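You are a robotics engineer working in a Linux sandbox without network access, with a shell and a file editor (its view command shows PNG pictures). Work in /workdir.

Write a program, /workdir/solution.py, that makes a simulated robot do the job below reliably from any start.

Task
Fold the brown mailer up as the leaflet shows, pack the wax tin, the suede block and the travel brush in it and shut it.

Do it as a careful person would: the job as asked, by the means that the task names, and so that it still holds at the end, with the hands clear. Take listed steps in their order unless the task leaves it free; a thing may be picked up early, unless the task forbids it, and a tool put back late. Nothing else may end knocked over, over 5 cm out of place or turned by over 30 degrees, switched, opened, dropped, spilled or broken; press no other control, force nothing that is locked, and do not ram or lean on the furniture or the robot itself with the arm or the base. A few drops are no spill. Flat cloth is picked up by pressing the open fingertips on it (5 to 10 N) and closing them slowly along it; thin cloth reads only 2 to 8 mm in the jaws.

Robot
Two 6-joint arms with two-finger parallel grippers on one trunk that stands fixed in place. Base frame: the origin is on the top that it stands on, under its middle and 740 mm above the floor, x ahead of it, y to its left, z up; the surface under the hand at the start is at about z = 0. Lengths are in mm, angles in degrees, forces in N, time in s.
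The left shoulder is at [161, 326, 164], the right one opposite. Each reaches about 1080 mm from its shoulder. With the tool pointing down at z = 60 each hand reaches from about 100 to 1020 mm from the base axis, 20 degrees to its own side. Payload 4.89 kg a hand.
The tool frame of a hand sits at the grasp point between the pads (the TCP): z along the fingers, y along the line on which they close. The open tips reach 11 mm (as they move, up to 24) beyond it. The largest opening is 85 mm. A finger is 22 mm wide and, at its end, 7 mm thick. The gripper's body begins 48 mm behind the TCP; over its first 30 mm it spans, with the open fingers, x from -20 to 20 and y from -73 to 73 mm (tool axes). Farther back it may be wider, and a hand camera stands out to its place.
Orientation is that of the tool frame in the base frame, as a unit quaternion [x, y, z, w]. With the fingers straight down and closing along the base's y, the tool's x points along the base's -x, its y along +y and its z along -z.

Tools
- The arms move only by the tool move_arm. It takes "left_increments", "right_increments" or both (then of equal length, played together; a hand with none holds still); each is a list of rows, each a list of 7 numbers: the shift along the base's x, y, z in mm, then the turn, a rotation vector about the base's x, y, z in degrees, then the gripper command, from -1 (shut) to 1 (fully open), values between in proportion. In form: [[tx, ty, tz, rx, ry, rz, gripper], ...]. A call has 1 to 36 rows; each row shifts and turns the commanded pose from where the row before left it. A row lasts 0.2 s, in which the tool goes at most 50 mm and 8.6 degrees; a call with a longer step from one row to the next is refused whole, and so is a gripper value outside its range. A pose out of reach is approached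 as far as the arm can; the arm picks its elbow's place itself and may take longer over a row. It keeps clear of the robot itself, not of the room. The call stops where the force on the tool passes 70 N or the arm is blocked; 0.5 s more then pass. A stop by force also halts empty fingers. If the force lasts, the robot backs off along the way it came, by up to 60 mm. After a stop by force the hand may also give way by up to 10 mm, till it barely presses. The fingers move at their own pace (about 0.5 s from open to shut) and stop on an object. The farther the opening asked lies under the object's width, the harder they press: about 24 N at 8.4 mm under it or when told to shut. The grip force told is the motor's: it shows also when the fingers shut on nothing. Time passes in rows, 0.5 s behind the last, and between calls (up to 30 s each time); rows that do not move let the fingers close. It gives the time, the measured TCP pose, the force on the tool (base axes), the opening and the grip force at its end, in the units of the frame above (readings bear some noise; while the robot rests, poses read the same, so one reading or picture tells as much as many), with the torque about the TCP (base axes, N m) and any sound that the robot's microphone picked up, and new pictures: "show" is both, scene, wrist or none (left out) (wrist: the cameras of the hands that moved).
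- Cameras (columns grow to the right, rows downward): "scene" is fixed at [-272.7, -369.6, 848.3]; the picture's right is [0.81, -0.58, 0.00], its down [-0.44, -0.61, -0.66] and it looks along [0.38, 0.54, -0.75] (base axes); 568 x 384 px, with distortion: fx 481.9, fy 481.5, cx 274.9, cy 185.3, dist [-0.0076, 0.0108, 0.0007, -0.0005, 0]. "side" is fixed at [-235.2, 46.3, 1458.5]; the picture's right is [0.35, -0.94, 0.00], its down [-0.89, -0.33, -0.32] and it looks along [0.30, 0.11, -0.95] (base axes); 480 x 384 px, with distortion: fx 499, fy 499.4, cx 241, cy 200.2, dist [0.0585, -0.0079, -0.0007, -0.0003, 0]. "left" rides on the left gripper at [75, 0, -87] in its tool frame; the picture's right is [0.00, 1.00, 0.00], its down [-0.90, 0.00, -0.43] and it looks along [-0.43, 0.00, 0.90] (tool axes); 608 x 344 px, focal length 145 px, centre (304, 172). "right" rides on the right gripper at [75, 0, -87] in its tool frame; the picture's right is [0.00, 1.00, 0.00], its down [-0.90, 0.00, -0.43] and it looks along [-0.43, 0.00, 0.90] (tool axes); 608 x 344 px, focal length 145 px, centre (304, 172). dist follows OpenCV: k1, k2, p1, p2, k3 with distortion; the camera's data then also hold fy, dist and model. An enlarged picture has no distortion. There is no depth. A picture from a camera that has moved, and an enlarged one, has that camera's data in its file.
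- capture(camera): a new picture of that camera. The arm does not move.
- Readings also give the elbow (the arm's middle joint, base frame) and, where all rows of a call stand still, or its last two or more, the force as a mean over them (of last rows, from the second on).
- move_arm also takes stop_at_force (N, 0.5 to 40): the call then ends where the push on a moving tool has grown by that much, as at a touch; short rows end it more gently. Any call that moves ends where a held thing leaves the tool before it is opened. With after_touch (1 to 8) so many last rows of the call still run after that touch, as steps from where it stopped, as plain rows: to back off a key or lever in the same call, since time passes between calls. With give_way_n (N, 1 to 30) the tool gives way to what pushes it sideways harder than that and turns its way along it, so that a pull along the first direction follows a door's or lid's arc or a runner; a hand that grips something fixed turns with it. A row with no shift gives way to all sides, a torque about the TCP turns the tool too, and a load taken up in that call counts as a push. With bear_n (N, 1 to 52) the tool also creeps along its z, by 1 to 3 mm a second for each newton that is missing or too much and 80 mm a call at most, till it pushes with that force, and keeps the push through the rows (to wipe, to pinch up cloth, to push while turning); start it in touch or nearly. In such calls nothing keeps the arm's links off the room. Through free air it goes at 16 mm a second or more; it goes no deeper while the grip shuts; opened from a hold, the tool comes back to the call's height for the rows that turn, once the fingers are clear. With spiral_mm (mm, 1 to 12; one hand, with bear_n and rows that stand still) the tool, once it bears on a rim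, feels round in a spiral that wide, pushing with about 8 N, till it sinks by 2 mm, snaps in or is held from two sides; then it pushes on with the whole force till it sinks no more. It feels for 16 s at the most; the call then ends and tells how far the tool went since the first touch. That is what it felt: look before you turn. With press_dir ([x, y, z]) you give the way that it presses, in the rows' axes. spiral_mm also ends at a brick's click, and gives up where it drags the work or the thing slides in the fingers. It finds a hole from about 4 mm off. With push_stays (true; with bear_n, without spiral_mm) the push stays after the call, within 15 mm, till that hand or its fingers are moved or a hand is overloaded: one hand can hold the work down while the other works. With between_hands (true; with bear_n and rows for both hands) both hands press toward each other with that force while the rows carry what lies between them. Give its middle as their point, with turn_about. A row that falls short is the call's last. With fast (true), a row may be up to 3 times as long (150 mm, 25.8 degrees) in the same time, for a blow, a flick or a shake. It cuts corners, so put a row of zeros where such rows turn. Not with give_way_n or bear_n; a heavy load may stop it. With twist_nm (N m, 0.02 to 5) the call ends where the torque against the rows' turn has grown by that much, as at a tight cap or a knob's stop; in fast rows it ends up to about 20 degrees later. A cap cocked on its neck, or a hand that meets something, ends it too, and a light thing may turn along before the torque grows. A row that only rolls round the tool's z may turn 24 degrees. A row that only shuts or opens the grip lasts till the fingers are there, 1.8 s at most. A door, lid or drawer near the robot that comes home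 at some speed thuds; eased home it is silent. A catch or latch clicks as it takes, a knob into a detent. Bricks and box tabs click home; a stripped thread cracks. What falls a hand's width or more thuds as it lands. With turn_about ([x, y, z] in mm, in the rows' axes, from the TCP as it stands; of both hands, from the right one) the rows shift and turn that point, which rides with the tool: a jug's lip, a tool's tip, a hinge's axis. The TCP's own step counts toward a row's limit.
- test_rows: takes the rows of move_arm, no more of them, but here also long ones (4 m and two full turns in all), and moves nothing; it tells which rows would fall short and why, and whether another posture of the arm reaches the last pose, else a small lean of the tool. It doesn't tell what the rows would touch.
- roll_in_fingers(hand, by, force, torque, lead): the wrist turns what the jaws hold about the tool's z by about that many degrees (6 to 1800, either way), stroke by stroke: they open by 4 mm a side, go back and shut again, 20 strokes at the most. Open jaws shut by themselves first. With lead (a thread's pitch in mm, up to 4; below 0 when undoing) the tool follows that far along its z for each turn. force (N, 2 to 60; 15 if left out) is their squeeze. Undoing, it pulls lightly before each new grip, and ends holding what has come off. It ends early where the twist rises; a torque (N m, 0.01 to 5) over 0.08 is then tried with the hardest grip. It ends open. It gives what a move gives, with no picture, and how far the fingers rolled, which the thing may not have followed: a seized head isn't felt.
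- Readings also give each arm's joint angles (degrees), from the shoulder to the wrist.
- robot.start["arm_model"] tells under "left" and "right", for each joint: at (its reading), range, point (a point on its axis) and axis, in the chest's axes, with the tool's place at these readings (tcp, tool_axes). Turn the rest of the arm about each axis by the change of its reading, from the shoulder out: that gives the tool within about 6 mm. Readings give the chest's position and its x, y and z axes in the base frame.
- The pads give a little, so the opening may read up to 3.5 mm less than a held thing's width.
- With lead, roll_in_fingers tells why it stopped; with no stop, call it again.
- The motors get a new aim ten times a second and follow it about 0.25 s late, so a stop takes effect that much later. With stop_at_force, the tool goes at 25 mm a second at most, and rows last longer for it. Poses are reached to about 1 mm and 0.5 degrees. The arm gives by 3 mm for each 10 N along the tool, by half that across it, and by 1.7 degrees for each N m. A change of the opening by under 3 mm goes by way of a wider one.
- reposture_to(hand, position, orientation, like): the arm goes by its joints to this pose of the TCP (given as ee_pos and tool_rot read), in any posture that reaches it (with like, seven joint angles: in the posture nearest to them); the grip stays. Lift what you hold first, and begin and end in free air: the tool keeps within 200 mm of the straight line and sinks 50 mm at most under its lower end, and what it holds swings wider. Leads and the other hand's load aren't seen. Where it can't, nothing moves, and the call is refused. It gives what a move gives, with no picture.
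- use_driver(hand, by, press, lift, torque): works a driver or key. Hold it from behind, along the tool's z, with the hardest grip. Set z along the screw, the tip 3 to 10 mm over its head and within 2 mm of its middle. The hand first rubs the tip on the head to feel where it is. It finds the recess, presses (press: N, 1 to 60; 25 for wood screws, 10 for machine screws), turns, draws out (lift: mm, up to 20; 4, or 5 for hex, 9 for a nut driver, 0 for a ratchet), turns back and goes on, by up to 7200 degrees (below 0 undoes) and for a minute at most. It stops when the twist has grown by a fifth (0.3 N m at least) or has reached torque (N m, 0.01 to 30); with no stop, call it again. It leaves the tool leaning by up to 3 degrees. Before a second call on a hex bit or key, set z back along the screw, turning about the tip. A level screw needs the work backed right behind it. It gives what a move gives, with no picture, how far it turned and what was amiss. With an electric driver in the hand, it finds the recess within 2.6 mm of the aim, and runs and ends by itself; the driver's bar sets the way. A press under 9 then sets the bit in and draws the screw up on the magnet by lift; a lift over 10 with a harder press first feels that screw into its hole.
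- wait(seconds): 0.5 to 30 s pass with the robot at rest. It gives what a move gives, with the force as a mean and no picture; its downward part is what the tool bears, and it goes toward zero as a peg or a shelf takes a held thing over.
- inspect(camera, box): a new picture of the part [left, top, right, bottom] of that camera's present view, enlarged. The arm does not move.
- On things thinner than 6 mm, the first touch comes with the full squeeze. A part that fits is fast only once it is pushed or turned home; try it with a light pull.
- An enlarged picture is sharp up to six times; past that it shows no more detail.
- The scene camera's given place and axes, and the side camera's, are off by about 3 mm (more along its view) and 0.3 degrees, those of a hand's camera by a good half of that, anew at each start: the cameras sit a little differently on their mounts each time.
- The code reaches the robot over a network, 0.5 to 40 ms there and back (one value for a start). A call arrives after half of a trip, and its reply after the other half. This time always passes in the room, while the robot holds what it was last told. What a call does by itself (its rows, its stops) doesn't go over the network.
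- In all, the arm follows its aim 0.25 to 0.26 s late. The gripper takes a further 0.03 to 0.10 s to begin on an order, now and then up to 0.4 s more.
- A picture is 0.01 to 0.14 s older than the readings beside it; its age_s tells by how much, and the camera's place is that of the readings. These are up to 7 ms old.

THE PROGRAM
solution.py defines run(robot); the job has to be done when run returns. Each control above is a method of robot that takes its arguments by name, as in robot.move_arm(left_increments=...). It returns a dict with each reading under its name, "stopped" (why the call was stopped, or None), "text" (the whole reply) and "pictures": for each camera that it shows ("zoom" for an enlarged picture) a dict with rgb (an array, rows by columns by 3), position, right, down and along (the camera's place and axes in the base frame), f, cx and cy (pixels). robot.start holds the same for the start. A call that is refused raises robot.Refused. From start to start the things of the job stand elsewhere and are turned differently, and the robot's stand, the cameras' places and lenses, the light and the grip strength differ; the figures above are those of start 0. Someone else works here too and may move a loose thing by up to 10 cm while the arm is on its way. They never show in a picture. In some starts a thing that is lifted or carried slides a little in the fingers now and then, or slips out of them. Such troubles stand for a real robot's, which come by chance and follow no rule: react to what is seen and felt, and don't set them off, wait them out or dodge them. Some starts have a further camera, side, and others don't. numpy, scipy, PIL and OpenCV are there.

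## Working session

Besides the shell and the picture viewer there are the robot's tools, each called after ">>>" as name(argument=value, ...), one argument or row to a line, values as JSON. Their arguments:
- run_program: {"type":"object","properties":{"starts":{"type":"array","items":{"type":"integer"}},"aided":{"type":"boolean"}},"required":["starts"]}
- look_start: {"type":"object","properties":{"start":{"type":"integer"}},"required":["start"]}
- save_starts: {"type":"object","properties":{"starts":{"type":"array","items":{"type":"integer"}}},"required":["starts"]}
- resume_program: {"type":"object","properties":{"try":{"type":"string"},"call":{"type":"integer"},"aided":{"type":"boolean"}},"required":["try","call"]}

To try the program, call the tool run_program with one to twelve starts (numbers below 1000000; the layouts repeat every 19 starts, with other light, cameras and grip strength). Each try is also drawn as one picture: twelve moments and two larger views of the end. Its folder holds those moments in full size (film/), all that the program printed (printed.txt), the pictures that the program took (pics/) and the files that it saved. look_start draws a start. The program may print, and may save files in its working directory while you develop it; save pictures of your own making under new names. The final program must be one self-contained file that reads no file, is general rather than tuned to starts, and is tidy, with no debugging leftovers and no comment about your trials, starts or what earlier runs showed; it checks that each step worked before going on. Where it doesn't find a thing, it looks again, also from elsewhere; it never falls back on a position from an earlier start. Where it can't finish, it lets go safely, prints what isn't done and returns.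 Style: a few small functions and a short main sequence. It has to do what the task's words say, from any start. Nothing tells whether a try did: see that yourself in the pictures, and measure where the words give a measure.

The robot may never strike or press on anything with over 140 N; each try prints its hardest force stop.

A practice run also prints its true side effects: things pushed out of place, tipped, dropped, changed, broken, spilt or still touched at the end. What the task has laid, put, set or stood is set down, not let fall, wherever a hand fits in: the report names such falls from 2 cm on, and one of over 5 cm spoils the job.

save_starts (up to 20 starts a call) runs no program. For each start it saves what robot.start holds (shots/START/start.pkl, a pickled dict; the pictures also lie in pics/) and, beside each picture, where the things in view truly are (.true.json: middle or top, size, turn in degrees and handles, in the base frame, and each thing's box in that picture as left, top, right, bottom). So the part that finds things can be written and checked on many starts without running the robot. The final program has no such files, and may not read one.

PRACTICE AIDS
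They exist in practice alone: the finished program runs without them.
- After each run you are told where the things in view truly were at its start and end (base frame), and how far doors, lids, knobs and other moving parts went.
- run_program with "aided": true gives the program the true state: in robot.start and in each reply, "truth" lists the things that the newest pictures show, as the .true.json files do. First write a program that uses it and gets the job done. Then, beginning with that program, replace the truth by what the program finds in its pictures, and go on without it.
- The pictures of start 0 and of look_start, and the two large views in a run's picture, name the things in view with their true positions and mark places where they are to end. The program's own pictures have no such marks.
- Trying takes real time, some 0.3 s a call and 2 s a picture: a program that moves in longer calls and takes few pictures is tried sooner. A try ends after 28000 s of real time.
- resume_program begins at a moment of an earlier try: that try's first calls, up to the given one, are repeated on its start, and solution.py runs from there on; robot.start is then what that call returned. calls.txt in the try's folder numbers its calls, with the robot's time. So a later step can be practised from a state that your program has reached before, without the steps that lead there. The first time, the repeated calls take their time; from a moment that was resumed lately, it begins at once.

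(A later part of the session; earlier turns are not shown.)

```bash
cd /workdir && cat src/b_see.py src/b_spot.py src/b_track.py
```

```text
def both_halves(*outline):
    return [*outline, *((-x, y) for x, y in outline[::-1])]


def blank_panels():
    """Each panel's parent, a point and the direction of its crease, and its outline on the flat blank."""
    ear = [(83.5, 51.5), (125, 51.5), (128.5, 55), (128.5, 93), (103, 107.5), (83.5, 109)]
    wing = [(77.5, 112.5), (90, 116), (100, 121), (110, 128), (120, 138), (131.5, 152), (131.5, 181.5), (77.5, 200)]
    corner = [vec(52, 239.5) + 22 * unit(a) for a in range(0, 91, 15)]
    notch = [vec(0, -110) + 10.5 * unit(a) for a in (0, 30, 60)]
    panels = {"floor": (None, (0, 0), (1, 0), both_halves((85.8, -48.7), (85.8, 48.7))),
              "front": ("floor", (0, -48.7), (-1, 0), both_halves((83.5, -48.7), (83.5, -110), *notch, (0, -99.5))),
              "back": ("floor", (0, 48.7), (1, 0), both_halves((83.5, 48.7), (83.5, 110.4))),
              "lid": ("back", (0, 110.4), (1, 0), both_halves((77.5, 110.4), (77.5, 205.3))),
              "tuck": ("lid", (0, 205.3), (1, 0), both_halves((74, 205.3), *corner))}
    for hand, side in HANDS.items():
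        for name, parent, outline in (("front ear", "front", np.multiply(ear, (1, -1))), ("back ear", "back", ear), ("wing", "lid", wing),
                                      ("wall", "floor", [(85.8, -49), (147.8, -49), (147.8, 49), (85.8, 49)]),
                                      ("rim", f"{side} wall", [(147.8, -47), (152.3, -47), (152.3, 47), (147.8, 47)]),
                                      ("inner", f"{side} rim", [(152.3, -46.5), (213.3, -43.3), (213.3, 43.3), (152.3, 46.5)])):
            panels[f"{side} {name}"] = (parent, (hand * outline[0][0], 0), (0, -hand), np.multiply(outline, (hand, 1)))
    return panels


PANELS = blank_panels()
CREASES = list(PANELS)[1:]


def edge_pairs(outline):
    """Points every few millimetres round an outline, each followed by one a little farther on."""
    points = []
    for a, b in zip(np.array(outline), np.roll(outline, -1, 0)):
        count = int(np.linalg.norm(b - a) / 6)
        points += [a + (b - a) * (k + 0.5 + step) / count for k in range(count) for step in (0, 0.1)]
    return points


CORNERS = [np.array([(*p, 0, 1) for p in panel[3]]) for panel in PANELS.values()]
EDGES = [np.array([(*p, 0, 1) for p in edge_pairs(panel[3])]) for panel in PANELS.values()]


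def folded(shape, points):
    """Each panel's points in the base frame, for a shape that gives x, y, yaw and the creases' angles."""
    frames = {}
    for name, (parent, point, axis, _) in PANELS.items():
        frame = np.eye(4)
        if parent:
            frame[:3, :3] = cv2.Rodrigues(np.radians(shape[name]) * vec(*axis, 0))[0]
            frame[:3, 3] = vec(*point, 0) - frame[:3, :2] @ point
        else:
            frame[:3, :3], frame[:3, 3] = cv2.Rodrigues(np.radians([0, 0, shape["yaw"]]))[0], (shape["x"], shape["y"], CARD / 2)
        frames[name] = frames.get(parent, np.eye(4)) @ frame
    return [p @ frame[:3].T for p, frame in zip(points, frames.values())]


def flat(x, y, yaw):
    return {"x": x, "y": y, "yaw": yaw, **dict.fromkeys(CREASES, 0.0)}


def camera_axes(picture):
    return np.array([picture["right"], picture["down"], picture["along"]])


def in_view(picture, points):
    return (points - picture["position"]) @ camera_axes(picture).T


def pixels(picture, seen):
    return seen[..., :2] / np.maximum(seen[..., 2:], 1) * picture["f"] + (picture["cx"] - 0.5, picture["cy"] - 0.5)


def sample(image, where):
    return cv2.remap(image, where.astype(np.float32), None, cv2.INTER_LINEAR, borderValue=0)


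def ramp(values, low, high):
    return np.clip((values - low) / (high - low), 0, 1).astype(np.float32)


# Edges of the open gripper in its own camera's view, in the tool frame: two ends, and a step toward the background.
GRIPPER_EDGES = (((-10.4, 42.6, 5), (-10.4, 42.6, -25), (0, -0.9, 0)), ((11.6, 43.6, 8.1), (11.6, 48, 8.1), (0, 0, 0.9)),
                 ((12.6, 8, -49.4), (12.6, 12, -49.4), (0, 0, 0.45)))


def mount_error(picture, place, turn):
    """How far a hand's camera sits off its given place, along its own axes, from where it sees the dark gripper."""
    errors = np.mgrid[-4:4:25j, -4:4:25j, -7:7:43j].reshape(3, -1).T
    green, contrast = cv2.GaussianBlur(picture["rgb"][..., 1].astype(np.float32), (0, 0), 0.8), 0
    for side in (-1, 1):
        points = np.vstack([(np.linspace(a, b, 5) + np.multiply(step, side)) * (1, y, 1) for a, b, step in GRIPPER_EDGES for y in (-1, 1)])
        contrast += side * sample(green, pixels(picture, in_view(picture, place + turn.apply(points)) - errors[:, None])).sum(axis=1)
    return errors[np.argmax(contrast - (errors ** 2).sum(axis=1))]


def tinted(picture):
    """Adds colour maps to a picture. They rest on ratios of the channels, which shade hardly changes."""
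    r, g, b = 100 * np.log(cv2.GaussianBlur(picture["rgb"].astype(np.float32), (0, 0), 0.8) + 8).transpose(2, 0, 1)
    warm, yellow = r - g, g - b
    brown = np.clip((yellow + 0.5 * warm - 24) / 12, -1, 1)
    card = brown * np.where(brown > 0, ramp(yellow, 14, 24), np.maximum(ramp(-warm, 2, 8) * ramp(g, 350, 390), ramp(g, 460, 485)))
    green = -warm * ramp(yellow + 0.4 * warm, -2, 4) * ramp(g, 385, 400)
    return {**picture, "card": card, "table": ramp(green / np.median(np.append(green[green > 6], 20)), 0.3, 0.5), "red": ramp(warm - yellow, 8, 35),
            "blue": ramp(-yellow, 15, 40), "orange": ramp(warm + yellow + (r - 480) / 5, 35, 95), "light": r / 100}


def silhouette(picture, outlines):
    mask = np.zeros(picture["rgb"].shape[:2], np.uint8)
    for outline in outlines:
        seen, kept = in_view(picture, outline), []
        for a, b in zip(seen, np.roll(seen, -1, 0)):
            kept += [a] * int(a[2] > 8) + [a + (b - a) * (8 - a[2]) / (b[2] - a[2] + 1e-9)] * int((a[2] > 8) != (b[2] > 8))
        if kept:
            cv2.fillPoly(mask, [np.int32(8 * pixels(picture, np.array(kept)))], 1, shift=3)
    return mask


def agreement(shape, pictures):
    """Card pixels under a shape speak for it. Others speak more strongly against it, as other things are brown too."""
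    outlines = folded(shape, CORNERS)
    covered = np.concatenate([p["card"][silhouette(p, outlines) > 0] for p in pictures])
    return float(np.minimum(covered, 3 * covered).sum())


def edge_errors(picture, shape, points, reach):
    """How many mm the card's outline lies off the model's, at the points where that shows; and how each change moves them."""
    seen, mask = in_view(picture, points), silhouette(picture, folded(shape, CORNERS))
    place, scale = pixels(picture, seen[:, ::2]), seen[0, ::2, 2] / picture["f"]
    normal = (pixels(picture, seen[0, 1::2]) - place[0]) @ [[0, 1], [-1, 0]]
    normal /= np.linalg.norm(normal, axis=1, keepdims=True) + 1e-9
    inside = sample(mask, place[0, :, None] + normal[:, None] * vec(-2.5, 2.5)[:, None]).astype(int) @ (1, -1)
    normal *= inside[:, None]
    steps = np.arange(-reach - 4, reach + 5)
    profile = sample(picture["card"], place[0, :, None] + normal[:, None] * steps[:, None])
    smooth = cv2.blur(profile, (3, 1))
    clear = np.minimum(smooth[:, 1:-7], -smooth[:, 7:-1])
    best = np.argmax(clear - 0.3 * (steps[4:-4] / reach) ** 2, axis=1)
    window = np.take_along_axis(profile, best[:, None] + np.arange(9), axis=1)
    offset = best - reach - 4.5 + ramp(window, -0.3, 0.3).sum(axis=1)
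    good = (clear.max(axis=1) > 0.4) & (seen[0, ::2, 2] > 25)
    moves = np.einsum("pni,ni->np", place[1:] - place[0], normal)
    return (offset * scale - CARD / 2)[good], (moves * scale[:, None])[good]


def fitted(guess, doubts, pictures):
    """The shape near the guess whose outline best meets the pictures; doubts tells what may be off, and how far."""
    shape, spread = dict(guess), vec(*doubts.values())
    for reach, near in ((30, 12), (20, 8), (14, 5), (10, 3), (8, 2), (6, 1.5), (6, 1.5)):
        points = np.array([np.vstack(folded(s, EDGES)) for s in (shape, *({**shape, k: shape[k] + 0.1} for k in doubts))])
        errors, moves = map(np.concatenate, zip(*(edge_errors(p, shape, points, reach) for p in pictures)))
        moves, strayed, step = 10 * moves, vec(*(shape[k] - guess[k] for k in doubts)), np.zeros(len(doubts))
        for _ in range(4):
            weighted = moves.T / (1 + ((errors - moves @ step) / near) ** 2) ** 2 / (2 * near) ** 2
            step = np.linalg.solve(weighted @ moves + np.diag(spread ** -2), weighted @ errors - strayed / spread ** 2)
        shape.update({k: shape[k] + change for k, change in zip(doubts, step)})
    return shape, errors


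def bent_onto(shape, before, angles, pictures):
    """Bends creases that were to get these angles till the shape covers the card best; the angles have the benefit of the doubt."""
    def score(shape):
        sunk = -np.vstack(folded(shape, CORNERS))[:, 2].min()
        overbent = sum(max(0, shape[k] - max(0, before[k], angles[k]) - 8) for k in angles)
        return agreement(shape, pictures) - 3 * sum(abs(shape[k] - angles[k]) for k in angles) - 100 * (max(0, sunk - 5) + overbent)

    def bent(shape, crease, by, undone):
        return {**shape, crease: shape[crease] + by, **{k: shape[k] - by * undone for k in angles if PANELS[k][0] == crease}}

    shape = max(({**shape, **{k: before[k] + part * (angles[k] - before[k]) for k in angles}} for part in np.linspace(1, 0, 5)), key=score)
    for k, angle in angles.items():
        shape = max(({**shape, k: value} for value in {shape[k], *np.linspace(before[k], angle, 5), 0, angle / 3, -angle / 2}), key=score)
    for step in (16, 8, 8, 4):
        for k in angles:
            carries = any(PANELS[other][0] == k for other in angles)
            shape = max([shape, *(bent(shape, k, by, undone) for by in (-step, step) for undone in {0, carries})], key=score)
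    return shape


def shifted_onto(shape, pictures):
    """Slides and turns a shape till it covers the card in the pictures best."""
    for step in (40, 40, 25, 25, 15, 15, 8, 8, 4):
        for key, size in (("x", step), ("y", step), ("yaw", step / 4)):
            shape = max(({**shape, key: shape[key] + way * size} for way in (0, -1, 1)), key=lambda s: agreement(s, pictures))
    return shape


def oblong(length, width, middle=0.0):
    return np.array(both_halves((length / 2, -width / 2), (length / 2, width / 2))) + (middle, 0)


def disc(radius):
    return np.array([radius * unit(a) for a in range(0, 360, 15)])


# A mark on an item: its colour map, its outlines on the top, how far it runs down the sides,
# the contrast that other things reach too, and by how much the mark usually exceeds that.
Mark = namedtuple("Mark", "colour outlines depth stray usual")
# An item, with its place in the box, whether it lies across the box there, and the lean of the hand that packs it.
Item = namedtuple("Item", "size outline marks place across lean")
BLOCK_ENDS = [oblong(13, 27, x) for x in (-22.5, 22.5)]
ITEMS = {
    "wax tin": Item((52, 52, 17), disc(26), [Mark("red", [disc(26)], 8, 0, 0.25), Mark("light", [disc(20)], 0, 0, 0.6)], (19, -12), False, 0),
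    "suede block": Item((58, 27, 16), oblong(58, 27), [Mark("blue", [oblong(32, 27)], 16, 0, 0.4), Mark("light", BLOCK_ENDS, 0, 0, 0.3)], (16, 30.5), False, -10),
    "travel brush": Item((80, 28, 22), oblong(80, 28), [Mark("orange", [oblong(80, 28)], 14, 0.18, 0.45)], (-32, 3.5), True, 0),
}


class Area:
    """A rectangle of the table, cut into square cells."""

    def __init__(self, low, high, cell):
        self.cell = cell
        self.xy = np.dstack(np.meshgrid(np.arange(low[0], high[0], cell), np.arange(low[1], high[1], cell)))

    def seen(self, picture, colour, z):
        """One of a picture's colour maps as it would look from straight above, for things at that height."""
        return sample(picture[colour], pixels(picture, in_view(picture, np.insert(self.xy, 2, z, axis=2))))

    def distance(self, point):
        return np.linalg.norm(self.xy - point[:2], axis=2)

    def clearance(self, mask):
        """Each cell's distance to the nearest marked one."""
        return np.minimum(cv2.distanceTransform(np.uint8(mask == 0), cv2.DIST_L2, 5), 1000) * self.cell

    def marked(self, outlines):
        mask = np.zeros(self.xy.shape[:2], np.uint8)
        for outline in outlines:
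            cv2.fillPoly(mask, [np.int32(8 * (outline[:, :2] - self.xy[0, 0]) / self.cell)], 1, shift=3)
        return mask


def placed(outline, x, y, yaw):
    return outline[:, :2] @ [unit(yaw), unit(yaw + 90)] + (x, y)


def stencil(outlines, cell, beside=(), spared=()):
    """A filter for the contrast of outlines with their surroundings. What is beside them counts as part, unless it is spared."""
    half = cell * np.ceil((np.abs(np.vstack([*outlines, *beside, *spared])).max() + 12) / cell)
    square = Area((-half, -half), (half + cell / 2,) * 2, cell)
    inside = square.marked(outlines) | square.marked(beside) & ~square.marked(spared)
    around = (square.clearance(inside) <= 5 + cell) & (inside == 0)
    return np.float32(inside / inside.sum() - around / around.sum())


def best_match(area, yaws, score):
    """The highest of score(yaw) over the area, and its x, y and yaw."""
    peaks = [(cv2.minMaxLoc(score(yaw)), yaw) for yaw in yaws]
    (_, value, _, (column, row)), yaw = max(peaks, key=lambda peak: peak[0][1])
    return value, vec(*area.xy[row, column], yaw)


def spot_blank(pictures):
    area, outlines = Area((-250, -600), (650, 600), 5), folded(flat(0, 0, 0), CORNERS)
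    card = sum(area.seen(p, "card", CARD) for p in pictures) / len(pictures)
    return best_match(area, range(0, 360, 4), lambda yaw: cv2.filter2D(card, -1, stencil([placed(o, 0, 0, yaw) for o in outlines], area.cell)))


def spot_item(item, pictures, area, allowed, yaws, near=None):
    """How clearly the pictures show that item in an area, and where. Told a place near it, it also reckons with its sides."""
    top, eye = item.size[2], pictures[0]["position"]

    def contrast(seen, yaw, outlines, depth):
        outlines = [placed(o, 0, 0, yaw) for o in outlines]
        sides = [] if near is None else [o + (eye[:2] - near[:2] - o) * d / (eye[2] - top + d) for o in outlines for d in np.linspace(0, depth, 6)]
        return cv2.filter2D(seen, -1, stencil(outlines, area.cell, sides, [placed(item.outline, 0, 0, yaw)]))

    def score(yaw):
        marks = [(contrast(seen, yaw, outlines, depth) - stray) / usual for seen, (_, outlines, depth, stray, usual) in zip(maps, item.marks)]
        return np.maximum(marks, 0).prod(axis=0) ** (1 / len(marks)) * allowed

    maps = [sum(area.seen(p, mark.colour, top) for p in pictures) / len(pictures) for mark in item.marks]
    return best_match(area, [0] if item.size[0] == item.size[1] else yaws, score)


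class Table(Area):
    """A map of the table top: how far it reaches, where it is bare, and what stands on it."""

    def __init__(self, pictures, shape):
        super().__init__((-200, -800), (760, 800), 5)
        seen = np.max([self.seen(p, "table", 0) for p in pictures], axis=0) > 0.5
        seen = (self.clearance(self.clearance(~seen) > 15) <= 15) | self.marked(folded(shape, CORNERS))
        columns, rows = (np.flatnonzero(counts > 0.3 * counts.max()) for counts in (seen.sum(axis=0), seen.sum(axis=1)))
        self.top = np.zeros(seen.shape, bool)
        self.top[rows[0]:rows[-1], columns[0]:columns[-1]] = True
        self.edge = self.xy[0, columns[-1], 0]
        self.bare = self.top & (self.clearance(self.clearance(seen) > 35) > 55)
        covered = self.top & (seen == 0) & (self.xy[..., 0] > 280)
        _, patches, sizes, _ = cv2.connectedComponentsWithStats(np.uint8(covered))
        self.tall = self.clearance(self.clearance(covered & (sizes[patches, 4] > 1000)) > 50) > 50
        rim = self.xy[self.tall & (self.clearance(~self.tall) < 40)][::60]
        self.standing = [(*xy, z, 15) for xy in rim for z in (20, 75, 130, 185, 240)]


# Places from which the hands look over the table: ahead, aside, up, and the wrist's lean.
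VIEWS = (((270, 150, 300, 25), (360, 330, 310, 35)), ((340, 110, 330, 38), (400, 430, 330, 15)), ((320, 160, 215, 0),))
SWAYING = {"front": 2, "back": 3, "lid": 4, "tuck": 4, **{f"{side} {part}": 4 for side in HANDS.values() for part in ("front ear", "back ear", "wing")}}


class Eyes:
    """Keeps track of the table, the mailer and the items with the cameras on the hands."""

    def __init__(self, arms):
        self.arms, self.items, self.shunned = arms, {}, []
        self.mount = {h: mount_error(arms.reading["pictures"][name], *arms.measured(h)) for h, name in HANDS.items()}
        self.shape = self.table = None

    def picture(self, hand):
        picture = self.arms.robot.capture(camera=HANDS[hand])["pictures"][HANDS[hand]]
        return tinted({**picture, "position": picture["position"] + self.mount[hand] @ camera_axes(picture)})

    def overview(self, views):
        pictures, arms = [], self.arms
        for x, y, z, lean in views:
            arms.move({h: route(arms, h, arms.from_base(Way(vec(x, -h * y, z), down(180, lean), 0)), 330) for h in HANDS})
            pictures += [self.picture(h) for h in HANDS]
        return pictures

    def survey(self):
        """Finds the flat blank, maps the table and finds the items."""
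        pictures = []
        for views in VIEWS:
            pictures += self.overview(views)
            score, pose = spot_blank(pictures)
            if score > 0.6:
                self.shape = flat(*pose)
                self.follow(pictures=pictures)
                self.table = Table(pictures, self.shape)
                self.arms.standing = self.table.standing
                for name in ITEMS:
                    self.search(name, pictures)
                return
        raise GivenUp("the mailer is not to be seen")

    def pose(self):
        return vec(self.shape["x"], self.shape["y"], wrap(self.shape["yaw"]))

    def follow(self, angles=(), pictures=None):
        """Measures the mailer afresh, after a step that was to bring creases to these angles; the hands' frame goes with it."""
        pictures, angles = pictures or [self.picture(h) for h in HANDS], dict(angles)
        doubts = {"x": 6, "y": 6, "yaw": 3, **{k: v for k, v in SWAYING.items() if abs(self.shape[k]) > 5}, **dict.fromkeys(angles, 6)}
        shape = bent_onto(self.shape, self.shape, angles, pictures)
        moved = shifted_onto(shape, pictures)
        if agreement(moved, pictures) > 1.1 * agreement(shape, pictures):
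            shape = shifted_onto(bent_onto(moved, self.shape, angles, pictures), pictures)
        shape, errors = fitted(shape, doubts, pictures)
        if (np.abs(errors) < 2.5).sum() > max(20, len(errors) / 2):
            self.shape.update({k: shape[k] for k in ("x", "y", "yaw", *angles)})
        self.arms.set_frame(*self.pose())
        return self.shape

    def apart(self, name, area, distance=24):
        """The cells of an area that lie so far from the other items."""
        return np.all([area.distance(pose) > distance for other, pose in self.items.items() if other != name], axis=0)

    def search(self, name, pictures=None):
        """Looks for an item all over the table, from other places too if need be."""
        allowed = self.table.top & ~self.table.tall & self.apart(name, self.table)
        for views in VIEWS * 2:
            score, pose = spot_item(ITEMS[name], pictures or self.overview(views), self.table, allowed, range(0, 180, 10))
            if score > 0.15:
                self.items[name] = pose
                return
            pictures = None
        raise GivenUp(f"the {name} is not to be seen")

    def close_look(self, name, picture, near, reach):
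        """The exact pose of an item that lies within that reach of a place, or None."""
        wide = Area(near[:2] - reach - 60, near[:2] + reach + 60, 2.5)
        likely = self.apart(name, wide) * (wide.distance(near) < reach) * (1 - wide.distance(near) / 400)
        pose = spot_item(ITEMS[name], [picture], wide, likely, range(0, 180, 10), near)[1]
        narrow = Area(pose[:2] - 70, pose[:2] + 70, 1)
        score, pose = spot_item(ITEMS[name], [picture], narrow, narrow.distance(pose) < 14, pose[2] + np.arange(-12, 13, 1.5), pose)
        return pose if score > 0.4 else None

    def relocate(self, name, picture, near):
        """Notes where an item lies now. Tells whether the picture showed it close by; else it is sought all over the table."""
        pose = self.close_look(name, picture, near, 130)
        if pose is None:
            self.search(name)
        else:
            self.items[name] = pose
        return pose is not None

    def obstacles(self, name=None):
        """Balls for what stands on the table, places where an arm got stuck, the mailer's raised panels and the other items."""
        found = [*self.table.standing, *self.shunned, *((*p, 3) for p in np.vstack(folded(self.shape, EDGES))[::4] if p[2] > 8)]
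        for other, pose in self.items.items():
            length, width, _ = ITEMS[other].size
            if other != name:
                found += [(*(pose[:2] + part * (length - width) * unit(pose[2])), 10, width / 2) for part in (-0.5, 0, 0.5)]
        return np.array(found)
```

```bash
cd /workdir && cat src/d_pack.py src/e_close.py; cat exp/dbg.py; cat lg.sh b.sh sm.py
```

```text
Grasp = namedtuple("Grasp", "hand way width lean")


def grasp_way(item, pose, width, lean):
    """The hand as it holds an item on the table, its jaws closing along the pose's yaw. Leaning, it grips as deep as it can."""
    height = 1.5 + FINGER * abs(unit(lean)[1]) if lean else item.size[2] - 12
    return Way(vec(*pose[:2], height), spin(z=pose[2]) * down(-90, 0, lean), width - 10)


def grasps(item, pose, lean, crosswise):
    hand, round_one = (1 if pose[1] < 0 else -1), item.size[0] == item.size[1]
    return [Grasp(hand, grasp_way(item, pose + (0, 0, twist), item.size[across], lean), item.size[across], lean)
            for across in crosswise for twist in range(90 * across, 360, 30 if round_one else 180)]


def opened(way, opening):
    """The same pose of the hand with its jaws opened, which draws the fingertips back."""
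    return along(way, tip_reach(opening) - tip_reach(way.opening), opening=opening)


def grasp_room(grasp, obstacles):
    jaws, fingers = grasp.way.turn.apply([[0, grasp.width / 2 + 16, 0], [0, 0, 40]])
    tips = balls(*((grasp.way.tip + side * jaws, grasp.way.tip + side * jaws - fingers, 8) for side in (-1, 1)))
    return min(gap(tips, obstacles) + 15, *(room(grasp.hand, above(grasp.way, z), obstacles) for z in (0, 70)))


def holds(arms, grasp):
    return abs(arms.read(grasp.hand, "opening") - grasp.width + 1.5) < 5


def pick(arms, eyes, name, grasp):
    """Looks at an item from just above, and lifts it if the grasp still suits it. Tells whether it is in the jaws."""
    hand, expected, obstacles = grasp.hand, eyes.items[name], eyes.obstacles(name)
    stand_by(arms, -hand)
    arms.go(hand, *route(arms, hand, arms.from_base(above(opened(grasp.way, 85), 50)), 190))
    if not eyes.relocate(name, eyes.picture(hand), expected):
        return False
    shift, turn = eyes.items[name][:2] - expected[:2], wrap(eyes.items[name][2] - expected[2], 180)
    way = grasp.way._replace(tip=grasp.way.tip + (*shift, 0), turn=spin(z=turn) * grasp.way.turn)
    if np.linalg.norm(shift) > 18 or abs(turn) > 18 or grasp_room(grasp._replace(way=way), obstacles) < min(8, grasp_room(grasp, obstacles) - 4):
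        return False
    way, wide = arms.from_base(way), grasp.width + (8 if in_box(eyes, name) else 26)
    arms.go(hand, above(opened(way, wide), 28))
    arms.trust_reading(hand)
    arms.go(hand, opened(way, wide)._replace(pace=10), *pause(0.4), Way(None, opening=way.opening), *pause(0.6), above(way, 50, pace=20))
    return holds(arms, grasp)


def lower(arms, hand, goal):
    """Lowers a held item until it touches. If it lands high up, on a wall, it is tried nearer to the mailer's middle."""
    for nudge in (0, 8, 16):
        way = goal._replace(tip=goal.tip - vec(*nudge * unit(bearing(goal.tip)), 0))
        arms.trust_reading(hand)
        arms.go(hand, above(way, 78))
        arms.go(hand, above(way, -7, pace=4.5), stop_at_force=4)
        if arms.at(hand).tip[2] < way.tip[2] + 28:
            return way
        arms.go(hand, above(way, 80))
    raise Failed("something is in the way")


def set_down(arms, eyes, name, grasp, goal):
    """Carries the held item low over a place, sets it down there and sees where it lies."""
    hand, free = grasp.hand, grasp.width + 7
    arms.go(hand, *route(arms, hand, above(goal, 80), 80, eyes.obstacles(name)))
    if not holds(arms, grasp):
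        eyes.search(name)
        return
    goal = lower(arms, hand, goal)
    arms.go(hand, Way(None, opening=free), *pause(0.4), above(opened(goal, free), 75, pace=25))
    pictures = [eyes.picture(h) for h in (hand, -hand)]
    eyes.follow(pictures=pictures)
    eyes.relocate(name, pictures[0], arms.to_base(goal).tip)


def transfer(arms, eyes, name, grasp, place):
    """Tries once to bring an item to a place. Where the arm gets stuck, later plans keep away."""
    try:
        if pick(arms, eyes, name, grasp):
            set_down(arms, eyes, name, grasp, arms.from_base(place))
    except Failed:
        eyes.shunned.append((*along(arms.to_base(arms.at(grasp.hand)), -200).tip, 0))
        let_go(arms)


def handle(arms, eyes, name, plan):
    """Moves an item for as long as plan(eyes, name) gives a grasp and a place for it."""
    for _ in range(10):
        move = plan(eyes, name)
        if move is None:
            eyes.shunned.clear()
            return
        transfer(arms, eyes, name, *move)
    raise GivenUp(f"the {name} could not be moved")


def best_grasp(item, pose, lean, crosswise, obstacles):
    """The room at the roomiest grasp with that lean, and that grasp."""
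    return max(((min(grasp_room(g, obstacles), 45), g) for g in grasps(item, pose, lean, crosswise)), key=lambda pair: pair[0])


def free_spots(eyes, name, hand, taken):
    """Places for an item on that hand's side and outside the taken part of the table, the handiest first."""
    table = eyes.table
    free = (table.clearance(taken) > ITEMS[name].size[0] / 2 + 8) & (table.clearance(~table.bare) > 42) & eyes.apart(name, table, 100)
    spots = [xy for xy in table.xy[::4, ::4][free[::4, ::4]] if 100 < xy[0] < 480 and hand * xy[1] < 0]
    return sorted(spots, key=lambda xy: np.linalg.norm(xy - (300, -230 * hand)) + 2 * max(0, 305 - np.linalg.norm(xy - pan_axis(hand))))[:40]


def setting_aside(eyes, name, taken):
    """A grasp of an item and a free place for it; if possible one from which it can go straight into the box."""
    def room_of(move):
        grasp, way = move
        space, yaw = grasp_room(grasp._replace(way=way), obstacles), bearing(way.turn.apply([0, 1, 0])) + 90 * (grasp.width != item.size[0])
        return space if space < 12 else min(space, max(12, best_grasp(item, vec(*way.tip[:2], yaw), item.lean, [item.across], obstacles)[0]))

    item, obstacles = ITEMS[name], eyes.obstacles(name)
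    # An item that is taken a little askew turns into line as the jaws close.
    picks = [best_grasp(item, eyes.items[name] + (0, 0, askew), lean, {item.across, True}, obstacles)
             for askew in (0, -15, 15) for lean in (0, -20, 20, -32, 32, -42, 42, -50, 50)]
    picks = [grasp for space, grasp in picks if space >= min(20, max(pair[0] for pair in picks))]
    moves = [(grasp, grasp_way(item, (*xy, twist), grasp.width, grasp.lean))
             for xy in free_spots(eyes, name, picks[0].hand, taken) for grasp in picks[:3] for twist in range(0, 360, 45)]
    if not moves:
        raise GivenUp(f"there is no free place for the {name}")
    return roomiest(moves, room_of, 20)


def footprint(table, shapes, margin):
    """The part of the table that the mailer covers in these shapes, with room for the hands round it."""
    hulls = [cv2.convexHull(np.float32(np.vstack(folded(shape, CORNERS))[:, :2]))[:, 0] for shape in shapes]
    return table.clearance(table.marked(hulls)) <= margin


def clear_away(arms, eyes, taken):
    """Sets aside the items that lie on a part of the table."""
    def plan(eyes, name):
        if (taken & (eyes.table.distance(eyes.items[name]) < ITEMS[name].size[0] / 2 - 5)).any():
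            return setting_aside(eyes, name, taken)

    for name in ITEMS:
        handle(arms, eyes, name, plan)


def in_box(eyes, name):
    return (np.abs(spin(z=-eyes.pose()[2]).apply(eyes.items[name] - eyes.pose())[:2]) < (86, 52)).all()


def clear_of_flaps(eyes, name):
    """Whether an item in the box leaves room along the walls for the tuck flap and the wings."""
    x, y = placed(placed(ITEMS[name].outline, *eyes.items[name]) - eyes.pose()[:2], 0, 0, -eyes.pose()[2]).T
    return y.min() > -43 and np.abs(x).max() < 75


def place_in_box(eyes, item):
    xy = placed(np.array([item.place]), *eyes.pose())[0]
    return above(grasp_way(item, (*xy, eyes.pose()[2]), item.size[item.across], item.lean), CARD)


def packing(eyes, name):
    """The next move toward the box: straight in, or first to a place where the hand can take the item upright."""
    if in_box(eyes, name):
        return None
    item = ITEMS[name]
    space, grasp = best_grasp(item, eyes.items[name], item.lean, [item.across], eyes.obstacles(name))
    return (grasp, place_in_box(eyes, item)) if space >= 10 else setting_aside(eyes, name, footprint(eyes.table, [eyes.shape], 30))


def repacking(eyes, name):
    """The move that takes an item up inside the box and puts it right."""
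    item, place = ITEMS[name], place_in_box(eyes, ITEMS[name])
    grasp = min(grasps(item, eyes.items[name], item.lean, [item.across]), key=lambda g: (g.way.turn * place.turn.inv()).magnitude())
    return grasp._replace(way=above(grasp.way, CARD)), place


def pack(arms, eyes):
    rise(arms, 130, *HANDS)
    for name in ITEMS:
        handle(arms, eyes, name, packing)
        for _ in range(2):
            if not clear_of_flaps(eyes, name):
                transfer(arms, eyes, name, *repacking(eyes, name))
                handle(arms, eyes, name, packing)
    for hand in sorted(HANDS, key=lambda h: arms.at(h).tip[2]):
        arms.go(hand, *route(arms, hand, lookout(hand), 215))
    eyes.follow({k: eyes.shape[k] for k in ("back", "lid")})


def grip_side(arms, hand):
    """Takes the double side wall between the jaws, which also squares the box to the hand."""
    turn = down(-90, 0, -15)
    arms.go(hand, Way(vec(hand * 130, -30, 130), down(-90), 36), Way(vec(hand * RIM_X, -30, 100), turn))
    arms.trust_reading(hand)
    arms.go(hand, Way(vec(hand * RIM_X, -14, 40), turn, pace=20), Way(None, opening=0), *pause(0.4))


def fold_wing(arms, eyes, hand):
    """Pushes a lid wing forward from behind, sweeps it over, and pinches it flat on the lid."""
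    def way(x, y, z, opening, swivel, pace=14, lean=36, tilt=14):
        turn = spin(x=-tilt) * spin(z=hand * swivel) * down(outward(hand), hand * lean)
        return Way(vec(hand * x, y, z) + turn.apply([0, -hand * opening / 2, 0]), turn, opening, pace)

    slope = min(44, eyes.shape["back"] + eyes.shape["lid"])
    y, z = vec(HINGE_Y, 0) + WALL * unit(eyes.shape["back"]) + 72.5 * unit(slope) + 21.5 * unit(slope - 90)
    arms.go(hand, way(165, 30, 150, 0, 0, 45, 20, 0))
    grip_side(arms, -hand)
    arms.go(hand, way(165, 50, 135, 0, 0, 45, 20, 0), way(165, y + 2, z + 4, 0, 0, 45, 25, 0), way(118, y, z, 0, 0, 30, 36, 5), *pause(0.4))
    arms.go(hand, way(118, 90, 104, 10, 0), way(116, 46, 110, 50, 20), *pause(0.4), way(106, 27, 112, 54, 35), way(88, 19, 113, 54, 35),
            way(66, 23, 113, 54, 35), way(56, 42, 112, 56, 32), *pause(0.4))
    arms.go(hand, way(54, 54, 110, 30, 15, 6, 42), way(56, 60, 108, 2, 0, 4, 42), *pause(1))
    arms.go(hand, way(56, 42, 112, 60, 20, 8), way(95, 36, 125, 70, 20), way(150, 30, 160, 50, 0, 40, 20, 0))
    arms.move({hand: [lookout(hand)], -hand: [Way(None, opening=30), *pause(0.6), along(arms.at(-hand), -60, opening=30), Way(vec(-160 * hand, -20, 170)), lookout(-hand)]})


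def lid_point(rise, tuck, distance):
    """Side view of a point past the tuck's crease, with the lid open by rise."""
    return vec(HINGE_Y + 4, WALL + 1) + LID * unit(180 - rise) + distance * unit(180 - rise + tuck)


def swing_lid(arms, eyes):
    """The left hand pushes the lid over the box; the right one holds the side wall until the wing comes."""
    def way(rise, pace=16):
        return Way(vec(0, *lid_point(rise, 46, 22) + 9 * unit(120 - rise)), down(-90), 0, pace)

    grip_side(arms, 1)
    arms.go(-1, Way(vec(-60, 60, 235), down(-90), 0), Way(vec(0, 150, 215)), way(146, 30), *pause(0.4), *(way(rise) for rise in (130, 115, 100, 88)))
    arms.go(1, Way(None, opening=30), Way(vec(RIM_X, -40, 85)), Way(vec(170, -20, 110)))
    arms.go(-1, *(way(rise) for rise in (75, 60, 45, 30, 14)), *pause(1.4), way(30), way(50), way(65), Way(vec(-60, -60, 215)), lookout(-1))


def back_up(arms):
    """Stands the right fingers behind the top of the back wall."""
    turn = down(0, 16, 38)
    arms.go(1, Way(vec(arms.at(1).tip[0], 100, 110), turn, 0), Way(vec(0, 100, 75)), Way(vec(0, 75, 48)))
    arms.trust_reading(1)
    arms.go(1, Way(vec(-4, HINGE_Y + 9, 48), turn, pace=5))


def finger_edge(y, z, lean, pace=10, higher=39):
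    """The waypoint that brings the back of the shut fingers to y and z, so far above their tips: by default at their step."""
    turn = down(-90, 0, lean)
    return Way(vec(0, y, z) + turn.apply([FINGER, 0, higher]), turn, 0, pace)


def crease_tuck(arms, eyes):
    """Catches the tuck flap's edge in the step above the fingertips, and bends it well past square."""
    if arms.at(1).tip[2] > 60:
        back_up(arms)
        eyes.follow()
    arms.go(-1, finger_edge(-100, 225, 5, 45), finger_edge(-100, 168, 5, 30), *pause(0.4), finger_edge(-56, 168, 5), finger_edge(-53, 150, 5),
            *pause(0.4), finger_edge(-46, 118, 5), finger_edge(-31, 106, 0), *pause(3.4))
    arms.go(-1, finger_edge(-60, 112, 0), finger_edge(-95, 125, 0, 16), finger_edge(-95, 245, 0, 45), lookout(-1))


def tuck_in(arms):
    """Drags the tuck flap back by its face and down behind the front wall, through the thumb notch."""
    face = lambda rise, tuck, lean, pace=10: finger_edge(*lid_point(rise, tuck, 33), lean, pace, 0)
    arms.go(-1, finger_edge(-95, 215, 0, 45), face(80, 58, -8, 30))
    arms.trust_reading(-1)
    arms.go(-1, face(60, 64, -8), face(50, 72, -8), face(46, 84, -8), *pause(0.4), face(46, 100, -8), face(44, 114, -2), *pause(0.4),
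            face(34, 114, 4), face(25, 108, 8), finger_edge(-33, 103, 12, 6), finger_edge(-35, 102, 18, 3))


def shut_lid(arms, eyes):
    """The left hand leads the tuck flap in; the right one takes the lid over from it and presses it home."""
    top = lambda y, z, pace: Way(vec(25, y, z), down(0, 16, 38), 0, pace)
    if arms.at(1).tip[2] > 60:
        back_up(arms)
    tuck_in(arms)
    arms.go(1, Way(arms.at(1).tip + [0, 5, 0], pace=2), top(64, 85, 15), top(12, 104, 20), top(10, 90, 6), top(10, 84, 3))
    arms.go(-1, finger_edge(-50, 106, 18, 6), finger_edge(-85, 125, 0, 20))
    arms.go(1, top(4, 76, 4), top(-10, 68, 4), *pause(8))
    resisted = arms.force(1)[2] > 12
    arms.go(1, top(-10, 76, 2), top(20, 110, 30))
    arms.move({h: [above(arms.at(h), 50), lookout(h)] for h in HANDS})
    if resisted:
        raise GivenUp("something in the box keeps the lid from going down")


def square_up(arms, eyes):
    """Nudges the front wall upright against the shut lid."""
    front = lambda y, z, pace: Way(vec(-12, y, z), down(-90), 0, pace)
    back_up(arms)
    arms.go(-1, front(-85, 85, 45), front(-85, 44, 25), front(-60, 44, 5), *pause(4), front(-80, 44, 10), front(-80, 150, 45))
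    arms.go(1, Way(vec(0, 80, 60), pace=10), Way(vec(60, 100, 150)))
    arms.move({h: [lookout(h)] for h in HANDS})


# ---- practice logging only ----
import pickle, sys, time as _time, traceback
np.set_printoptions(precision=1, suppress=True, linewidth=200)
NM={'front wall':'front','back wall':'back','lid':'lid','tuck flap':'tuck'}
for _s in('left','right'): NM.update({f'{_s} front ear':f'{_s} front ear',f'{_s} back ear':f'{_s} back ear',f'{_s} lid wing':f'{_s} wing',f'{_s} outer wall':f'{_s} wall',f'{_s} wall top':f'{_s} rim',f'{_s} inner wall':f'{_s} inner'})
def short(k): return k if ' ' not in k else k[0].upper()+''.join(w[0] for w in k.split()[1:])+('g' if 'wing' in k else '')
class D: T={}; n=0; t=0.; rec=[]; calls=0; fresh={}; arms=None; eyes=None
def log(*a):
    with open('log.txt','a') as f: print(f'{D.t:.0f}',*a,file=f)
def keep(**k):
    with open('rec.pk','ab') as f: pickle.dump(k,f)
def things(r):
    t=r.get('truth') or []
    if isinstance(t,dict): t=t.get('things',t)
    return {x['name']:x for x in t}
def caller(skip=('move','go','<dictcomp>','<listcomp>','<genexpr>','<lambda>','move_arm','rise','picture','capture')):
    f=sys._getframe(2); out=[]
    while f and len(out)<2:
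        if f.f_code.co_name not in skip and not f.f_code.co_name.startswith('_'): out.append(f'{f.f_code.co_name}:{f.f_lineno}' if not out else f.f_code.co_name)
        f=f.f_back
    return '<'.join(out)
def true_shape(T,last):
    s=dict(last); P={NM[n[13:]]:t for n,t in T.items() if 'now' in t and n[13:] in NM}
    for n,t in P.items(): s[n]=t['now']
    ys=[];cs=[]
    for n,t in P.items():
        if n in('front','back','lid','tuck') or n.endswith(('wall','rim','inner')): ys.append((bearing(t['axis'])-bearing(PANELS[n][2])-s['yaw']+180)%360-180+s['yaw'])
    if ys: s['yaw']=np.mean(ys)
    for n,t in P.items():
        if PANELS[n][0]=='floor': cs.append(np.array(t['pivot'][:2])-spin(z=s['yaw']).apply([*PANELS[n][1],0])[:2])
    if 'brown mailer' in T: cs.append(T['brown mailer']['centre'][:2])
    if cs: s['x'],s['y']=np.mean(cs,0)
    return s,P,bool(cs)
class Proxy:
    def __init__(s,r): s.r=r; s.start=r.start; s.Refused=r.Refused
    def capture(s,camera):
        r=s.r.capture(camera=camera); D.n+=1; D.calls+=1; D.t=r.get('time',D.t); p=r['pictures'][camera]; p['n']=D.n=D.calls; p['cam']=camera; p['truth']=things(r); return r
    def move_arm(s,**kw):
        r=s.r.move_arm(**kw); D.t=r['time']; D.calls+=1; A=D.arms; o=f'  c{D.calls} {caller()}'
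        for h,nm in HANDS.items():
            F=A.axes.inv().apply(r[nm+'_ft_force']); op=r[nm+'_opening']; mv=nm+'_increments' in kw
            if mv:
                tip=A.local((np.array(r[nm+'_ee_pos']),Rotation.from_quat(r[nm+'_tool_rot'])),np.clip(op,0,85)).tip; e=tip-A.at(h).tip
                o+=f' {nm[0].upper()}{tip.round().astype(int)}'+(f' e{e}' if np.linalg.norm(e)>3 else '')
            if np.linalg.norm(F)>2.5: o+=f' {nm[0]}F{F.round().astype(int)}'
            if mv and 1<op<84: o+=f' o{op:.1f}'
        if r['stopped']: o+=' STOP '+str(r['stopped'])[:170]
        for line in r['text'].split('\n'):
            if not line.startswith(('left_','right_','chest','time','left joints','right joints','stopped','stops so far','head pan','hardest press')) and line.strip(): o+=' ~'+line[:170]
        log(re.sub(r'\[ +','[',re.sub(r'(?<=\S)  +',' ',o))); return r
def _patch():
    ai,ei,fo,cl,se,fi,fa,si=Arms.__init__,Eyes.__init__,Eyes.follow,Eyes.close_look,Eyes.search,fitted,Failed.__init__,spot_item
    pic=Eyes.picture
    def _ai(s,r): D.arms=s; ai(s,r)
    def _ei(s,a): D.eyes=s; ei(s,a); log('mount',s.mount)
    def _pic(s,h): p=pic(s,h); D.rec=(D.rec+[p])[-8:]; return p
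    def slim(ps): return [{k:v for k,v in p.items() if k in('n','cam','truth','position','right','down','along','f','cx','cy')} for p in ps]
    def merged(ps):
        T={}
        for p in ps: T.update(p.get('truth',{}))
        return T
    def _fi(g,d,ps): r=fi(g,d,ps); D.fit.append(f'{(np.abs(r[1])<2.5).sum()}/{len(r[1])}'); return r
    def _fo(s,angles=(),pictures=None):
        before=dict(s.shape); D.fit=[]; t=_time.process_time(); r=fo(s,angles,pictures); t=_time.process_time()-t; ps=pictures or D.rec[-2:]; T=merged(ps); ts,P,has=true_shape(T,r)
        o=f"SEE {caller()} p{ps[0]['n']} [{r['x']:.0f} {r['y']:.0f} {r['yaw']:.0f}] {'>'.join(D.fit)} {t:.1f}s"
        if has: o+=f" err{vec(*spin(z=-r['yaw']).apply([r['x']-ts['x'],r['y']-ts['y'],0])[:2],r['yaw']-ts['yaw'])}"
        for k in CREASES:
            if k in dict(angles) or (k in P and max(abs(r[k]-ts[k]),abs(s.shape[k]-ts[k]))>8): o+=f" {short(k)}={r[k]:.0f}"+(f"({ts[k]:.0f})" if k in P else '')
        log(o); keep(kind='follow',who=caller(),before=before,angles=dict(angles),pics=slim(ps),seen=dict(r),t=D.t); return r
    def _si(*a,**k): r=si(*a,**k); D.sc.append(r[0]); return r
    def off(name,pose,T):
        if name not in T or pose is None: return ''
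        t=T[name]; c=t.get('centre') or t.get('top'); return f" err{vec(*(pose[:2]-c[:2]),0 if name=='wax tin' else wrap(pose[2]-t['yaw'],180))} z{c[2]:.0f}"+(f" tilt{t['tilt']}" if t.get('tilt',0)>3 else '')
    def _cl(s,name,p,near,reach,base=0.):
        D.sc=[]; r=cl(s,name,p,near,reach); log(f"LOOK {caller()} p{p['n']} {name} {r} sc{np.round(D.sc,2).tolist()}{off(name,r,p['truth'])}")
        keep(kind='close',name=name,pics=slim([p]),near=near,reach=reach,base=base,got=r,items=dict(s.items),t=D.t); return r
    def _se(s,name,pictures=None):
        D.sc=[]
        try: se(s,name,pictures)
        finally: log(f"SEARCH {caller()} p{D.n} {name} {s.items.get(name)} sc{np.round(D.sc,2).tolist()}{off(name,s.items.get(name),merged(pictures or D.rec[-4:]))}")
    def _fa(s,*a): fa(s,*a); log('FAILED',caller(),*a)
    D.sc=[]; D.fit=[]
    Arms.__init__,Eyes.__init__,Eyes.follow,Eyes.close_look,Eyes.search,Eyes.picture,Failed.__init__=_ai,_ei,_fo,_cl,_se,_pic,_fa
    globals().update(fitted=_fi,spot_item=_si)
_patch()
_run=run
def run(robot):
    try: _run(Proxy(robot))
    except Exception: log('CRASH',traceback.format_exc()); print('CRASH',traceback.format_exc()[-300:])
    log('END cpu',round(_time.process_time()))
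#!/bin/bash
# lg.sh RUN [grep pattern] [width]
cat /workdir/runs/$1*/log.txt | sed -E 's/ ~hardest press.*//; s/:[0-9]+</</; s/ [0-9.]+s / /; s/ \(the readings.*//; s/; the commanded pose.*//; s/: the force on the tool changed by as much as was asked/ touch/; s/STOP stopped in/STOP/' | grep -E "${2:-^[0-9]+ [A-Z]|STOP|~}" | cut -c1-${3:-170}
#!/bin/bash
cd /workdir; cat src/[a-y]_*.py exp/dbg.py "$@" > solution.py; python3 -m py_compile solution.py
import sys,re,glob
# compact summary: sequence of steps with counts, troubles
for a in sys.argv[1:]:
  for d in sorted(glob.glob('/workdir/runs/'+a)):
    out=[];last=None
    for l in open(d+'/log.txt'):
        l=re.sub(r':\d+<','<',l)
        t=l.split()[0]
        if ' SEE fold<' in l or ' SEE fold_side' in l:
            b=re.findall(r'(\w+)=(-?\d+)(?:\((-?\d+)\))?',l); out.append(f"{t}:"+','.join(f"{k}{v}"+(f"({w})" if w and abs(int(v)-int(w))>4 else '') for k,v,w in b[:2 if b[0][0] in('front','Rfe','Lfe','back') else 1]))
        elif ' FAILED' in l: out.append(f"{t}:FAIL[{l.split('FAILED')[1].strip()[:90]}]")
        elif 'left the tool' in l: out.append(f'{t}:SLIP')
        elif 'catch_edge' in l and last!='c': out.append('c')
        elif 'press_tabs' in l and last!='t': out.append('TABS')
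        elif ' SEARCH' in l and 'survey' not in l: out.append(f'{t}:SEARCH')
        elif 'CRASH' in l: out.append('CRASH')
        last='c' if 'catch_edge' in l or (last=='c' and 'bear<' in l) else 't' if 'press_tabs' in l else None
    print(d.split('/')[-1],' '.join(out))
```

```bash
cd /workdir && ./lg.sh 037_start104 '.' 190 | awk '$1>=195 && $1<=300' | head -80
```

```text
195   c98 press<hold_floor L[-40 -2 8]
197   c99 press<hold_floor L[-42 1 4] e[-0.4 1.3 7.8] lF[-3 -5 21]
199   c100 sweep_ear<fold_ears lF[-3 -4 21] R[115 -89 10]
206   c101 sweep_ear<fold_ears lF[-3 -1 19] R[112 -13 84]
206 SEE fold_ears<fold p102 [242 -19 -88] 228/233 err[ 1.  -0.8  0. ] front=78(77)
211   c104 sweep_ear<fold_ears lF[-3 -1 19] R[116 80 13]
219   c105 sweep_ear<fold_ears lF[-2 -1 19] R[59 30 18]
221   c106 sweep_ear<fold_ears lF[-2 -2 19] R[114 13 82] e[0.5 0.7 -3.4]
221 SEE fold_ears<fold p107 [243 -19 -88] 188/188 err[0.6 0.2 0.4] back=68(69)
223   c109 hold_floor<fold_ears L[-44 -1 92] e[-1.7 1. 6.8] R[114 13 82] e[0.3 0.9 -3.5]
226   c110 hold_floor<fold_ears R[60 1 85]
227   c111 press<hold_floor R[42 0 7]
228   c112 press<hold_floor R[41 2 4] e[-1. 1.5 8. ] rF[6 -5 25]
228 SEE fold<fold_tray p113 [243 -18 -88] 160/181 err[ 0.7 -0.2  0.5] Rfe=90(94) Rbe=90(91)
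233   c115 sweep_ear<fold_ears L[-117 -85 13] e[-1.4 4. 2.9] rF[3 -5 23]
240   c116 sweep_ear<fold_ears L[-113 -15 83] e[0.2 -2.6 -1.9] rF[8 0 24]
240 SEE fold_ears<fold p117 [255 -52 -91] 191/198 err[-1.4 -0.7 -0. ] front=89(87) Lfe=90(66)
242   c119 hold_floor<sweep_ear L[-146 -34 83] e[0.5 -2.8 -2.1] R[6 -9 82] e[-2.8 0.6 -3. ]
243   c120 hold_floor<sweep_ear R[58 1 82] e[-2. 1. -3.2]
244   c121 press<hold_floor R[43 3 7] e[0.8 2.7 -1.7]
245   c122 press<hold_floor R[40 0 4] e[-1.6 0.4 7.8] rF[4 -3 23]
250   c123 sweep_ear<fold_ears L[-118 81 10] rF[3 -2 22]
257   c124 sweep_ear<fold_ears L[-59 27 19] rF[2 -2 23]
259   c125 sweep_ear<fold_ears L[-112 11 85] rF[3 -2 23]
259 SEE fold_ears<fold p126 [255 -52 -91] 222/223 err[-0.6 -0.1  0. ] back=69(68) Lfe=90(66)
261   c128 hold_floor<fold_ears L[-112 11 85] R[43 -2 84]
264   c129 hold_floor<fold_ears L[-58 -2 84]
265   c130 press<hold_floor L[-39 -2 6] e[2.6 -1.5 -1.8]
266   c131 press<hold_floor L[-43 0 4] e[-1.1 0.4 8.2] lF[0 -1 18]
267   c132 bear<press L[-43 0 4] e[-1.1 0.4 10.3] lF[-3 -2 25]
267 SEE fold<fold_tray p133 [255 -52 -90] 196/199 err[-0.5 -0.   0.1] Lfe=90(66) Lbe=90(89)
273   c135 right_walls<fold lF[-2 -2 24] R[56 -83 92] e[-2.4 -2.8 1.7]
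281   c136 right_walls<fold lF[-2 -3 23] R[28 104 146]
287   c137 right_walls<fold lF[-2 -2 24] R[158 79 216]
287 SEE fold<fold_tray p138 [255 -53 -91] 230/252 err[-0.  -0.5 -0.1] front=89(88) back=84(83) lid=-37(-36) Lfe=90(66)
289   c140 lift_side<fold_side L[-44 -1 89] e[-0.7 -0.9 3.7] R[157 80 216]
292   c141 lift_side<fold_side L[121 -9 90] e[-0.6 -0.6 4.6] R[228 21 87]
293   c142 press<lift_side L[123 -5 12] e[1.1 2.6 3. ]
295   c143 press<lift_side L[121 -9 4] e[-1.2 -1.5 9.8] lF[-3 -1 26]
295   c144 bear<press L[121 -9 4] e[-1.2 -1.5 11.7] lF[-2 -2 30]
296   c145 lift_flap<lift_side lF[-5 -3 32] R[229 18 48] e[-0.5 -3.9 0.4]
296 SEE lift_flap<lift_side p146 [253 -53 -91] 44/54 err[-0.  -2.   0.6] Lfe=90(66) Ri=3(-0)
298   c148 catch_edge<lift_flap lF[-4 -3 32] R[228 24 5] e[-1.3 -2.7 -0.7]
299   c149 catch_edge<lift_flap lF[-4 -2 31] R[228 27 2]
300   c150 catch_edge<lift_flap lF[-4 -2 31] R[224 26 3] e[3.7 4.1 3.1] rF[15 7 1]
```

```bash
cd /workdir && ./lg.sh 037_start111 '.' 190 | awk '$1>=315 && $1<=385' | head -60; ls runs/037_start111*
```

```text
315   c175 press<fold_front_wall L[-30 28 2] e[0.4 0.3 10.4] lF[-6 -3 26]
316   c176 bear<press L[-30 28 2] e[0.5 0.4 14.2] lF[-7 -5 36]
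319   c177 fold_front_wall<fold lF[-5 -3 35] R[60 -112 92]
320   c178 lift_flap<fold_front_wall lF[-3 -2 35] R[55 -127 49] e[1.3 -0.8 2.7]
320 SEE lift_flap<fold_front_wall p179 [234 -14 -90] 229/265 err[-0.1  1.   0.2] front=46(48)
325   c181 fold_front_wall<fold lF[-5 -3 35] R[66 -29 31]
332   c182 fold_front_wall<fold lF[-3 0 34] R[67 -22 25] rF[1 -5 3]
334   c183 fold_front_wall<fold lF[-4 0 34] R[66 -95 89]
335   c184 fold_front_wall<fold L[-45 16 85]
335 SEE fold<fold_tray p185 [232 -13 -90] 343/403 err[-0.4 -1.4 -0.2] front=86(87) Lfe=-9(-9) Rfe=-5(-9)
337   c187 hold_floor<sweep_ear L[-44 18 85] R[67 -92 89]
340   c188 hold_floor<sweep_ear L[-59 0 85]
341   c189 press<hold_floor L[-44 0 9]
343   c190 press<hold_floor L[-40 0 4] e[1.6 -0.1 8. ] lF[0 -2 20]
343   c191 bear<press L[-40 0 4] e[1.7 -0.1 9.6] lF[-6 -3 26]
345   c192 sweep_ear<fold_ears lF[-6 -3 26] R[116 -88 13] e[1. 1.1 2.6]
353   c193 sweep_ear<fold_ears lF[-4 1 25] R[111 -12 82] e[-2.2 0.4 -3. ]
353 SEE fold_ears<fold p194 [236 -15 -88] 105/179 err[ 0.9 -1.2 -0.8] front=77(70)
358   c196 sweep_ear<fold_ears lF[-4 1 25] R[116 80 10]
365   c197 sweep_ear<fold_ears lF[-3 1 25] R[59 29 20]
367   c198 sweep_ear<fold_ears lF[-3 2 24] R[110 15 85] e[-3.5 2.3 0.3]
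367 SEE fold_ears<fold p199 [236 -15 -88] 150/205 err[ 1.2 -1.  -0.6] back=66(68)
369   c201 hold_floor<fold_ears L[-43 -4 85] R[110 15 85] e[-3. 2.3 -0.1]
372   c202 hold_floor<fold_ears R[59 2 86]
373   c203 press<hold_floor R[37 0 8] e[-4.8 0.3 -0.1]
374   c204 press<hold_floor R[45 0 2] e[2.9 -0.1 6.5] STOP row 5 (right hand): the force on the tool passed its limit at 70 N
374 FAILED press<hold_floor stopped in row 5 (right hand): the force on the tool passed its limit at 70 N
376   c205 let_go<fold L[-55 -3 128]
377   c206 let_go<fold R[56 3 47] e[-0.4 2.9 1. ]
377   c207 let_go<fold L[-55 -3 129]
378   c208 let_go<fold R[58 3 130] e[2.1 2.9 -0.5]
385   c209 overview<fold L[-172 91 215] R[146 77 217]
385 SEE fold<fold_tray p210 [236 -15 -88] 0/0 err[ 162.4 -410.     0. ] Rfe=90 Rbe=90
calls.txt
film
film.png
log.txt
pics
printed.txt
rec.pk
solution.py
```

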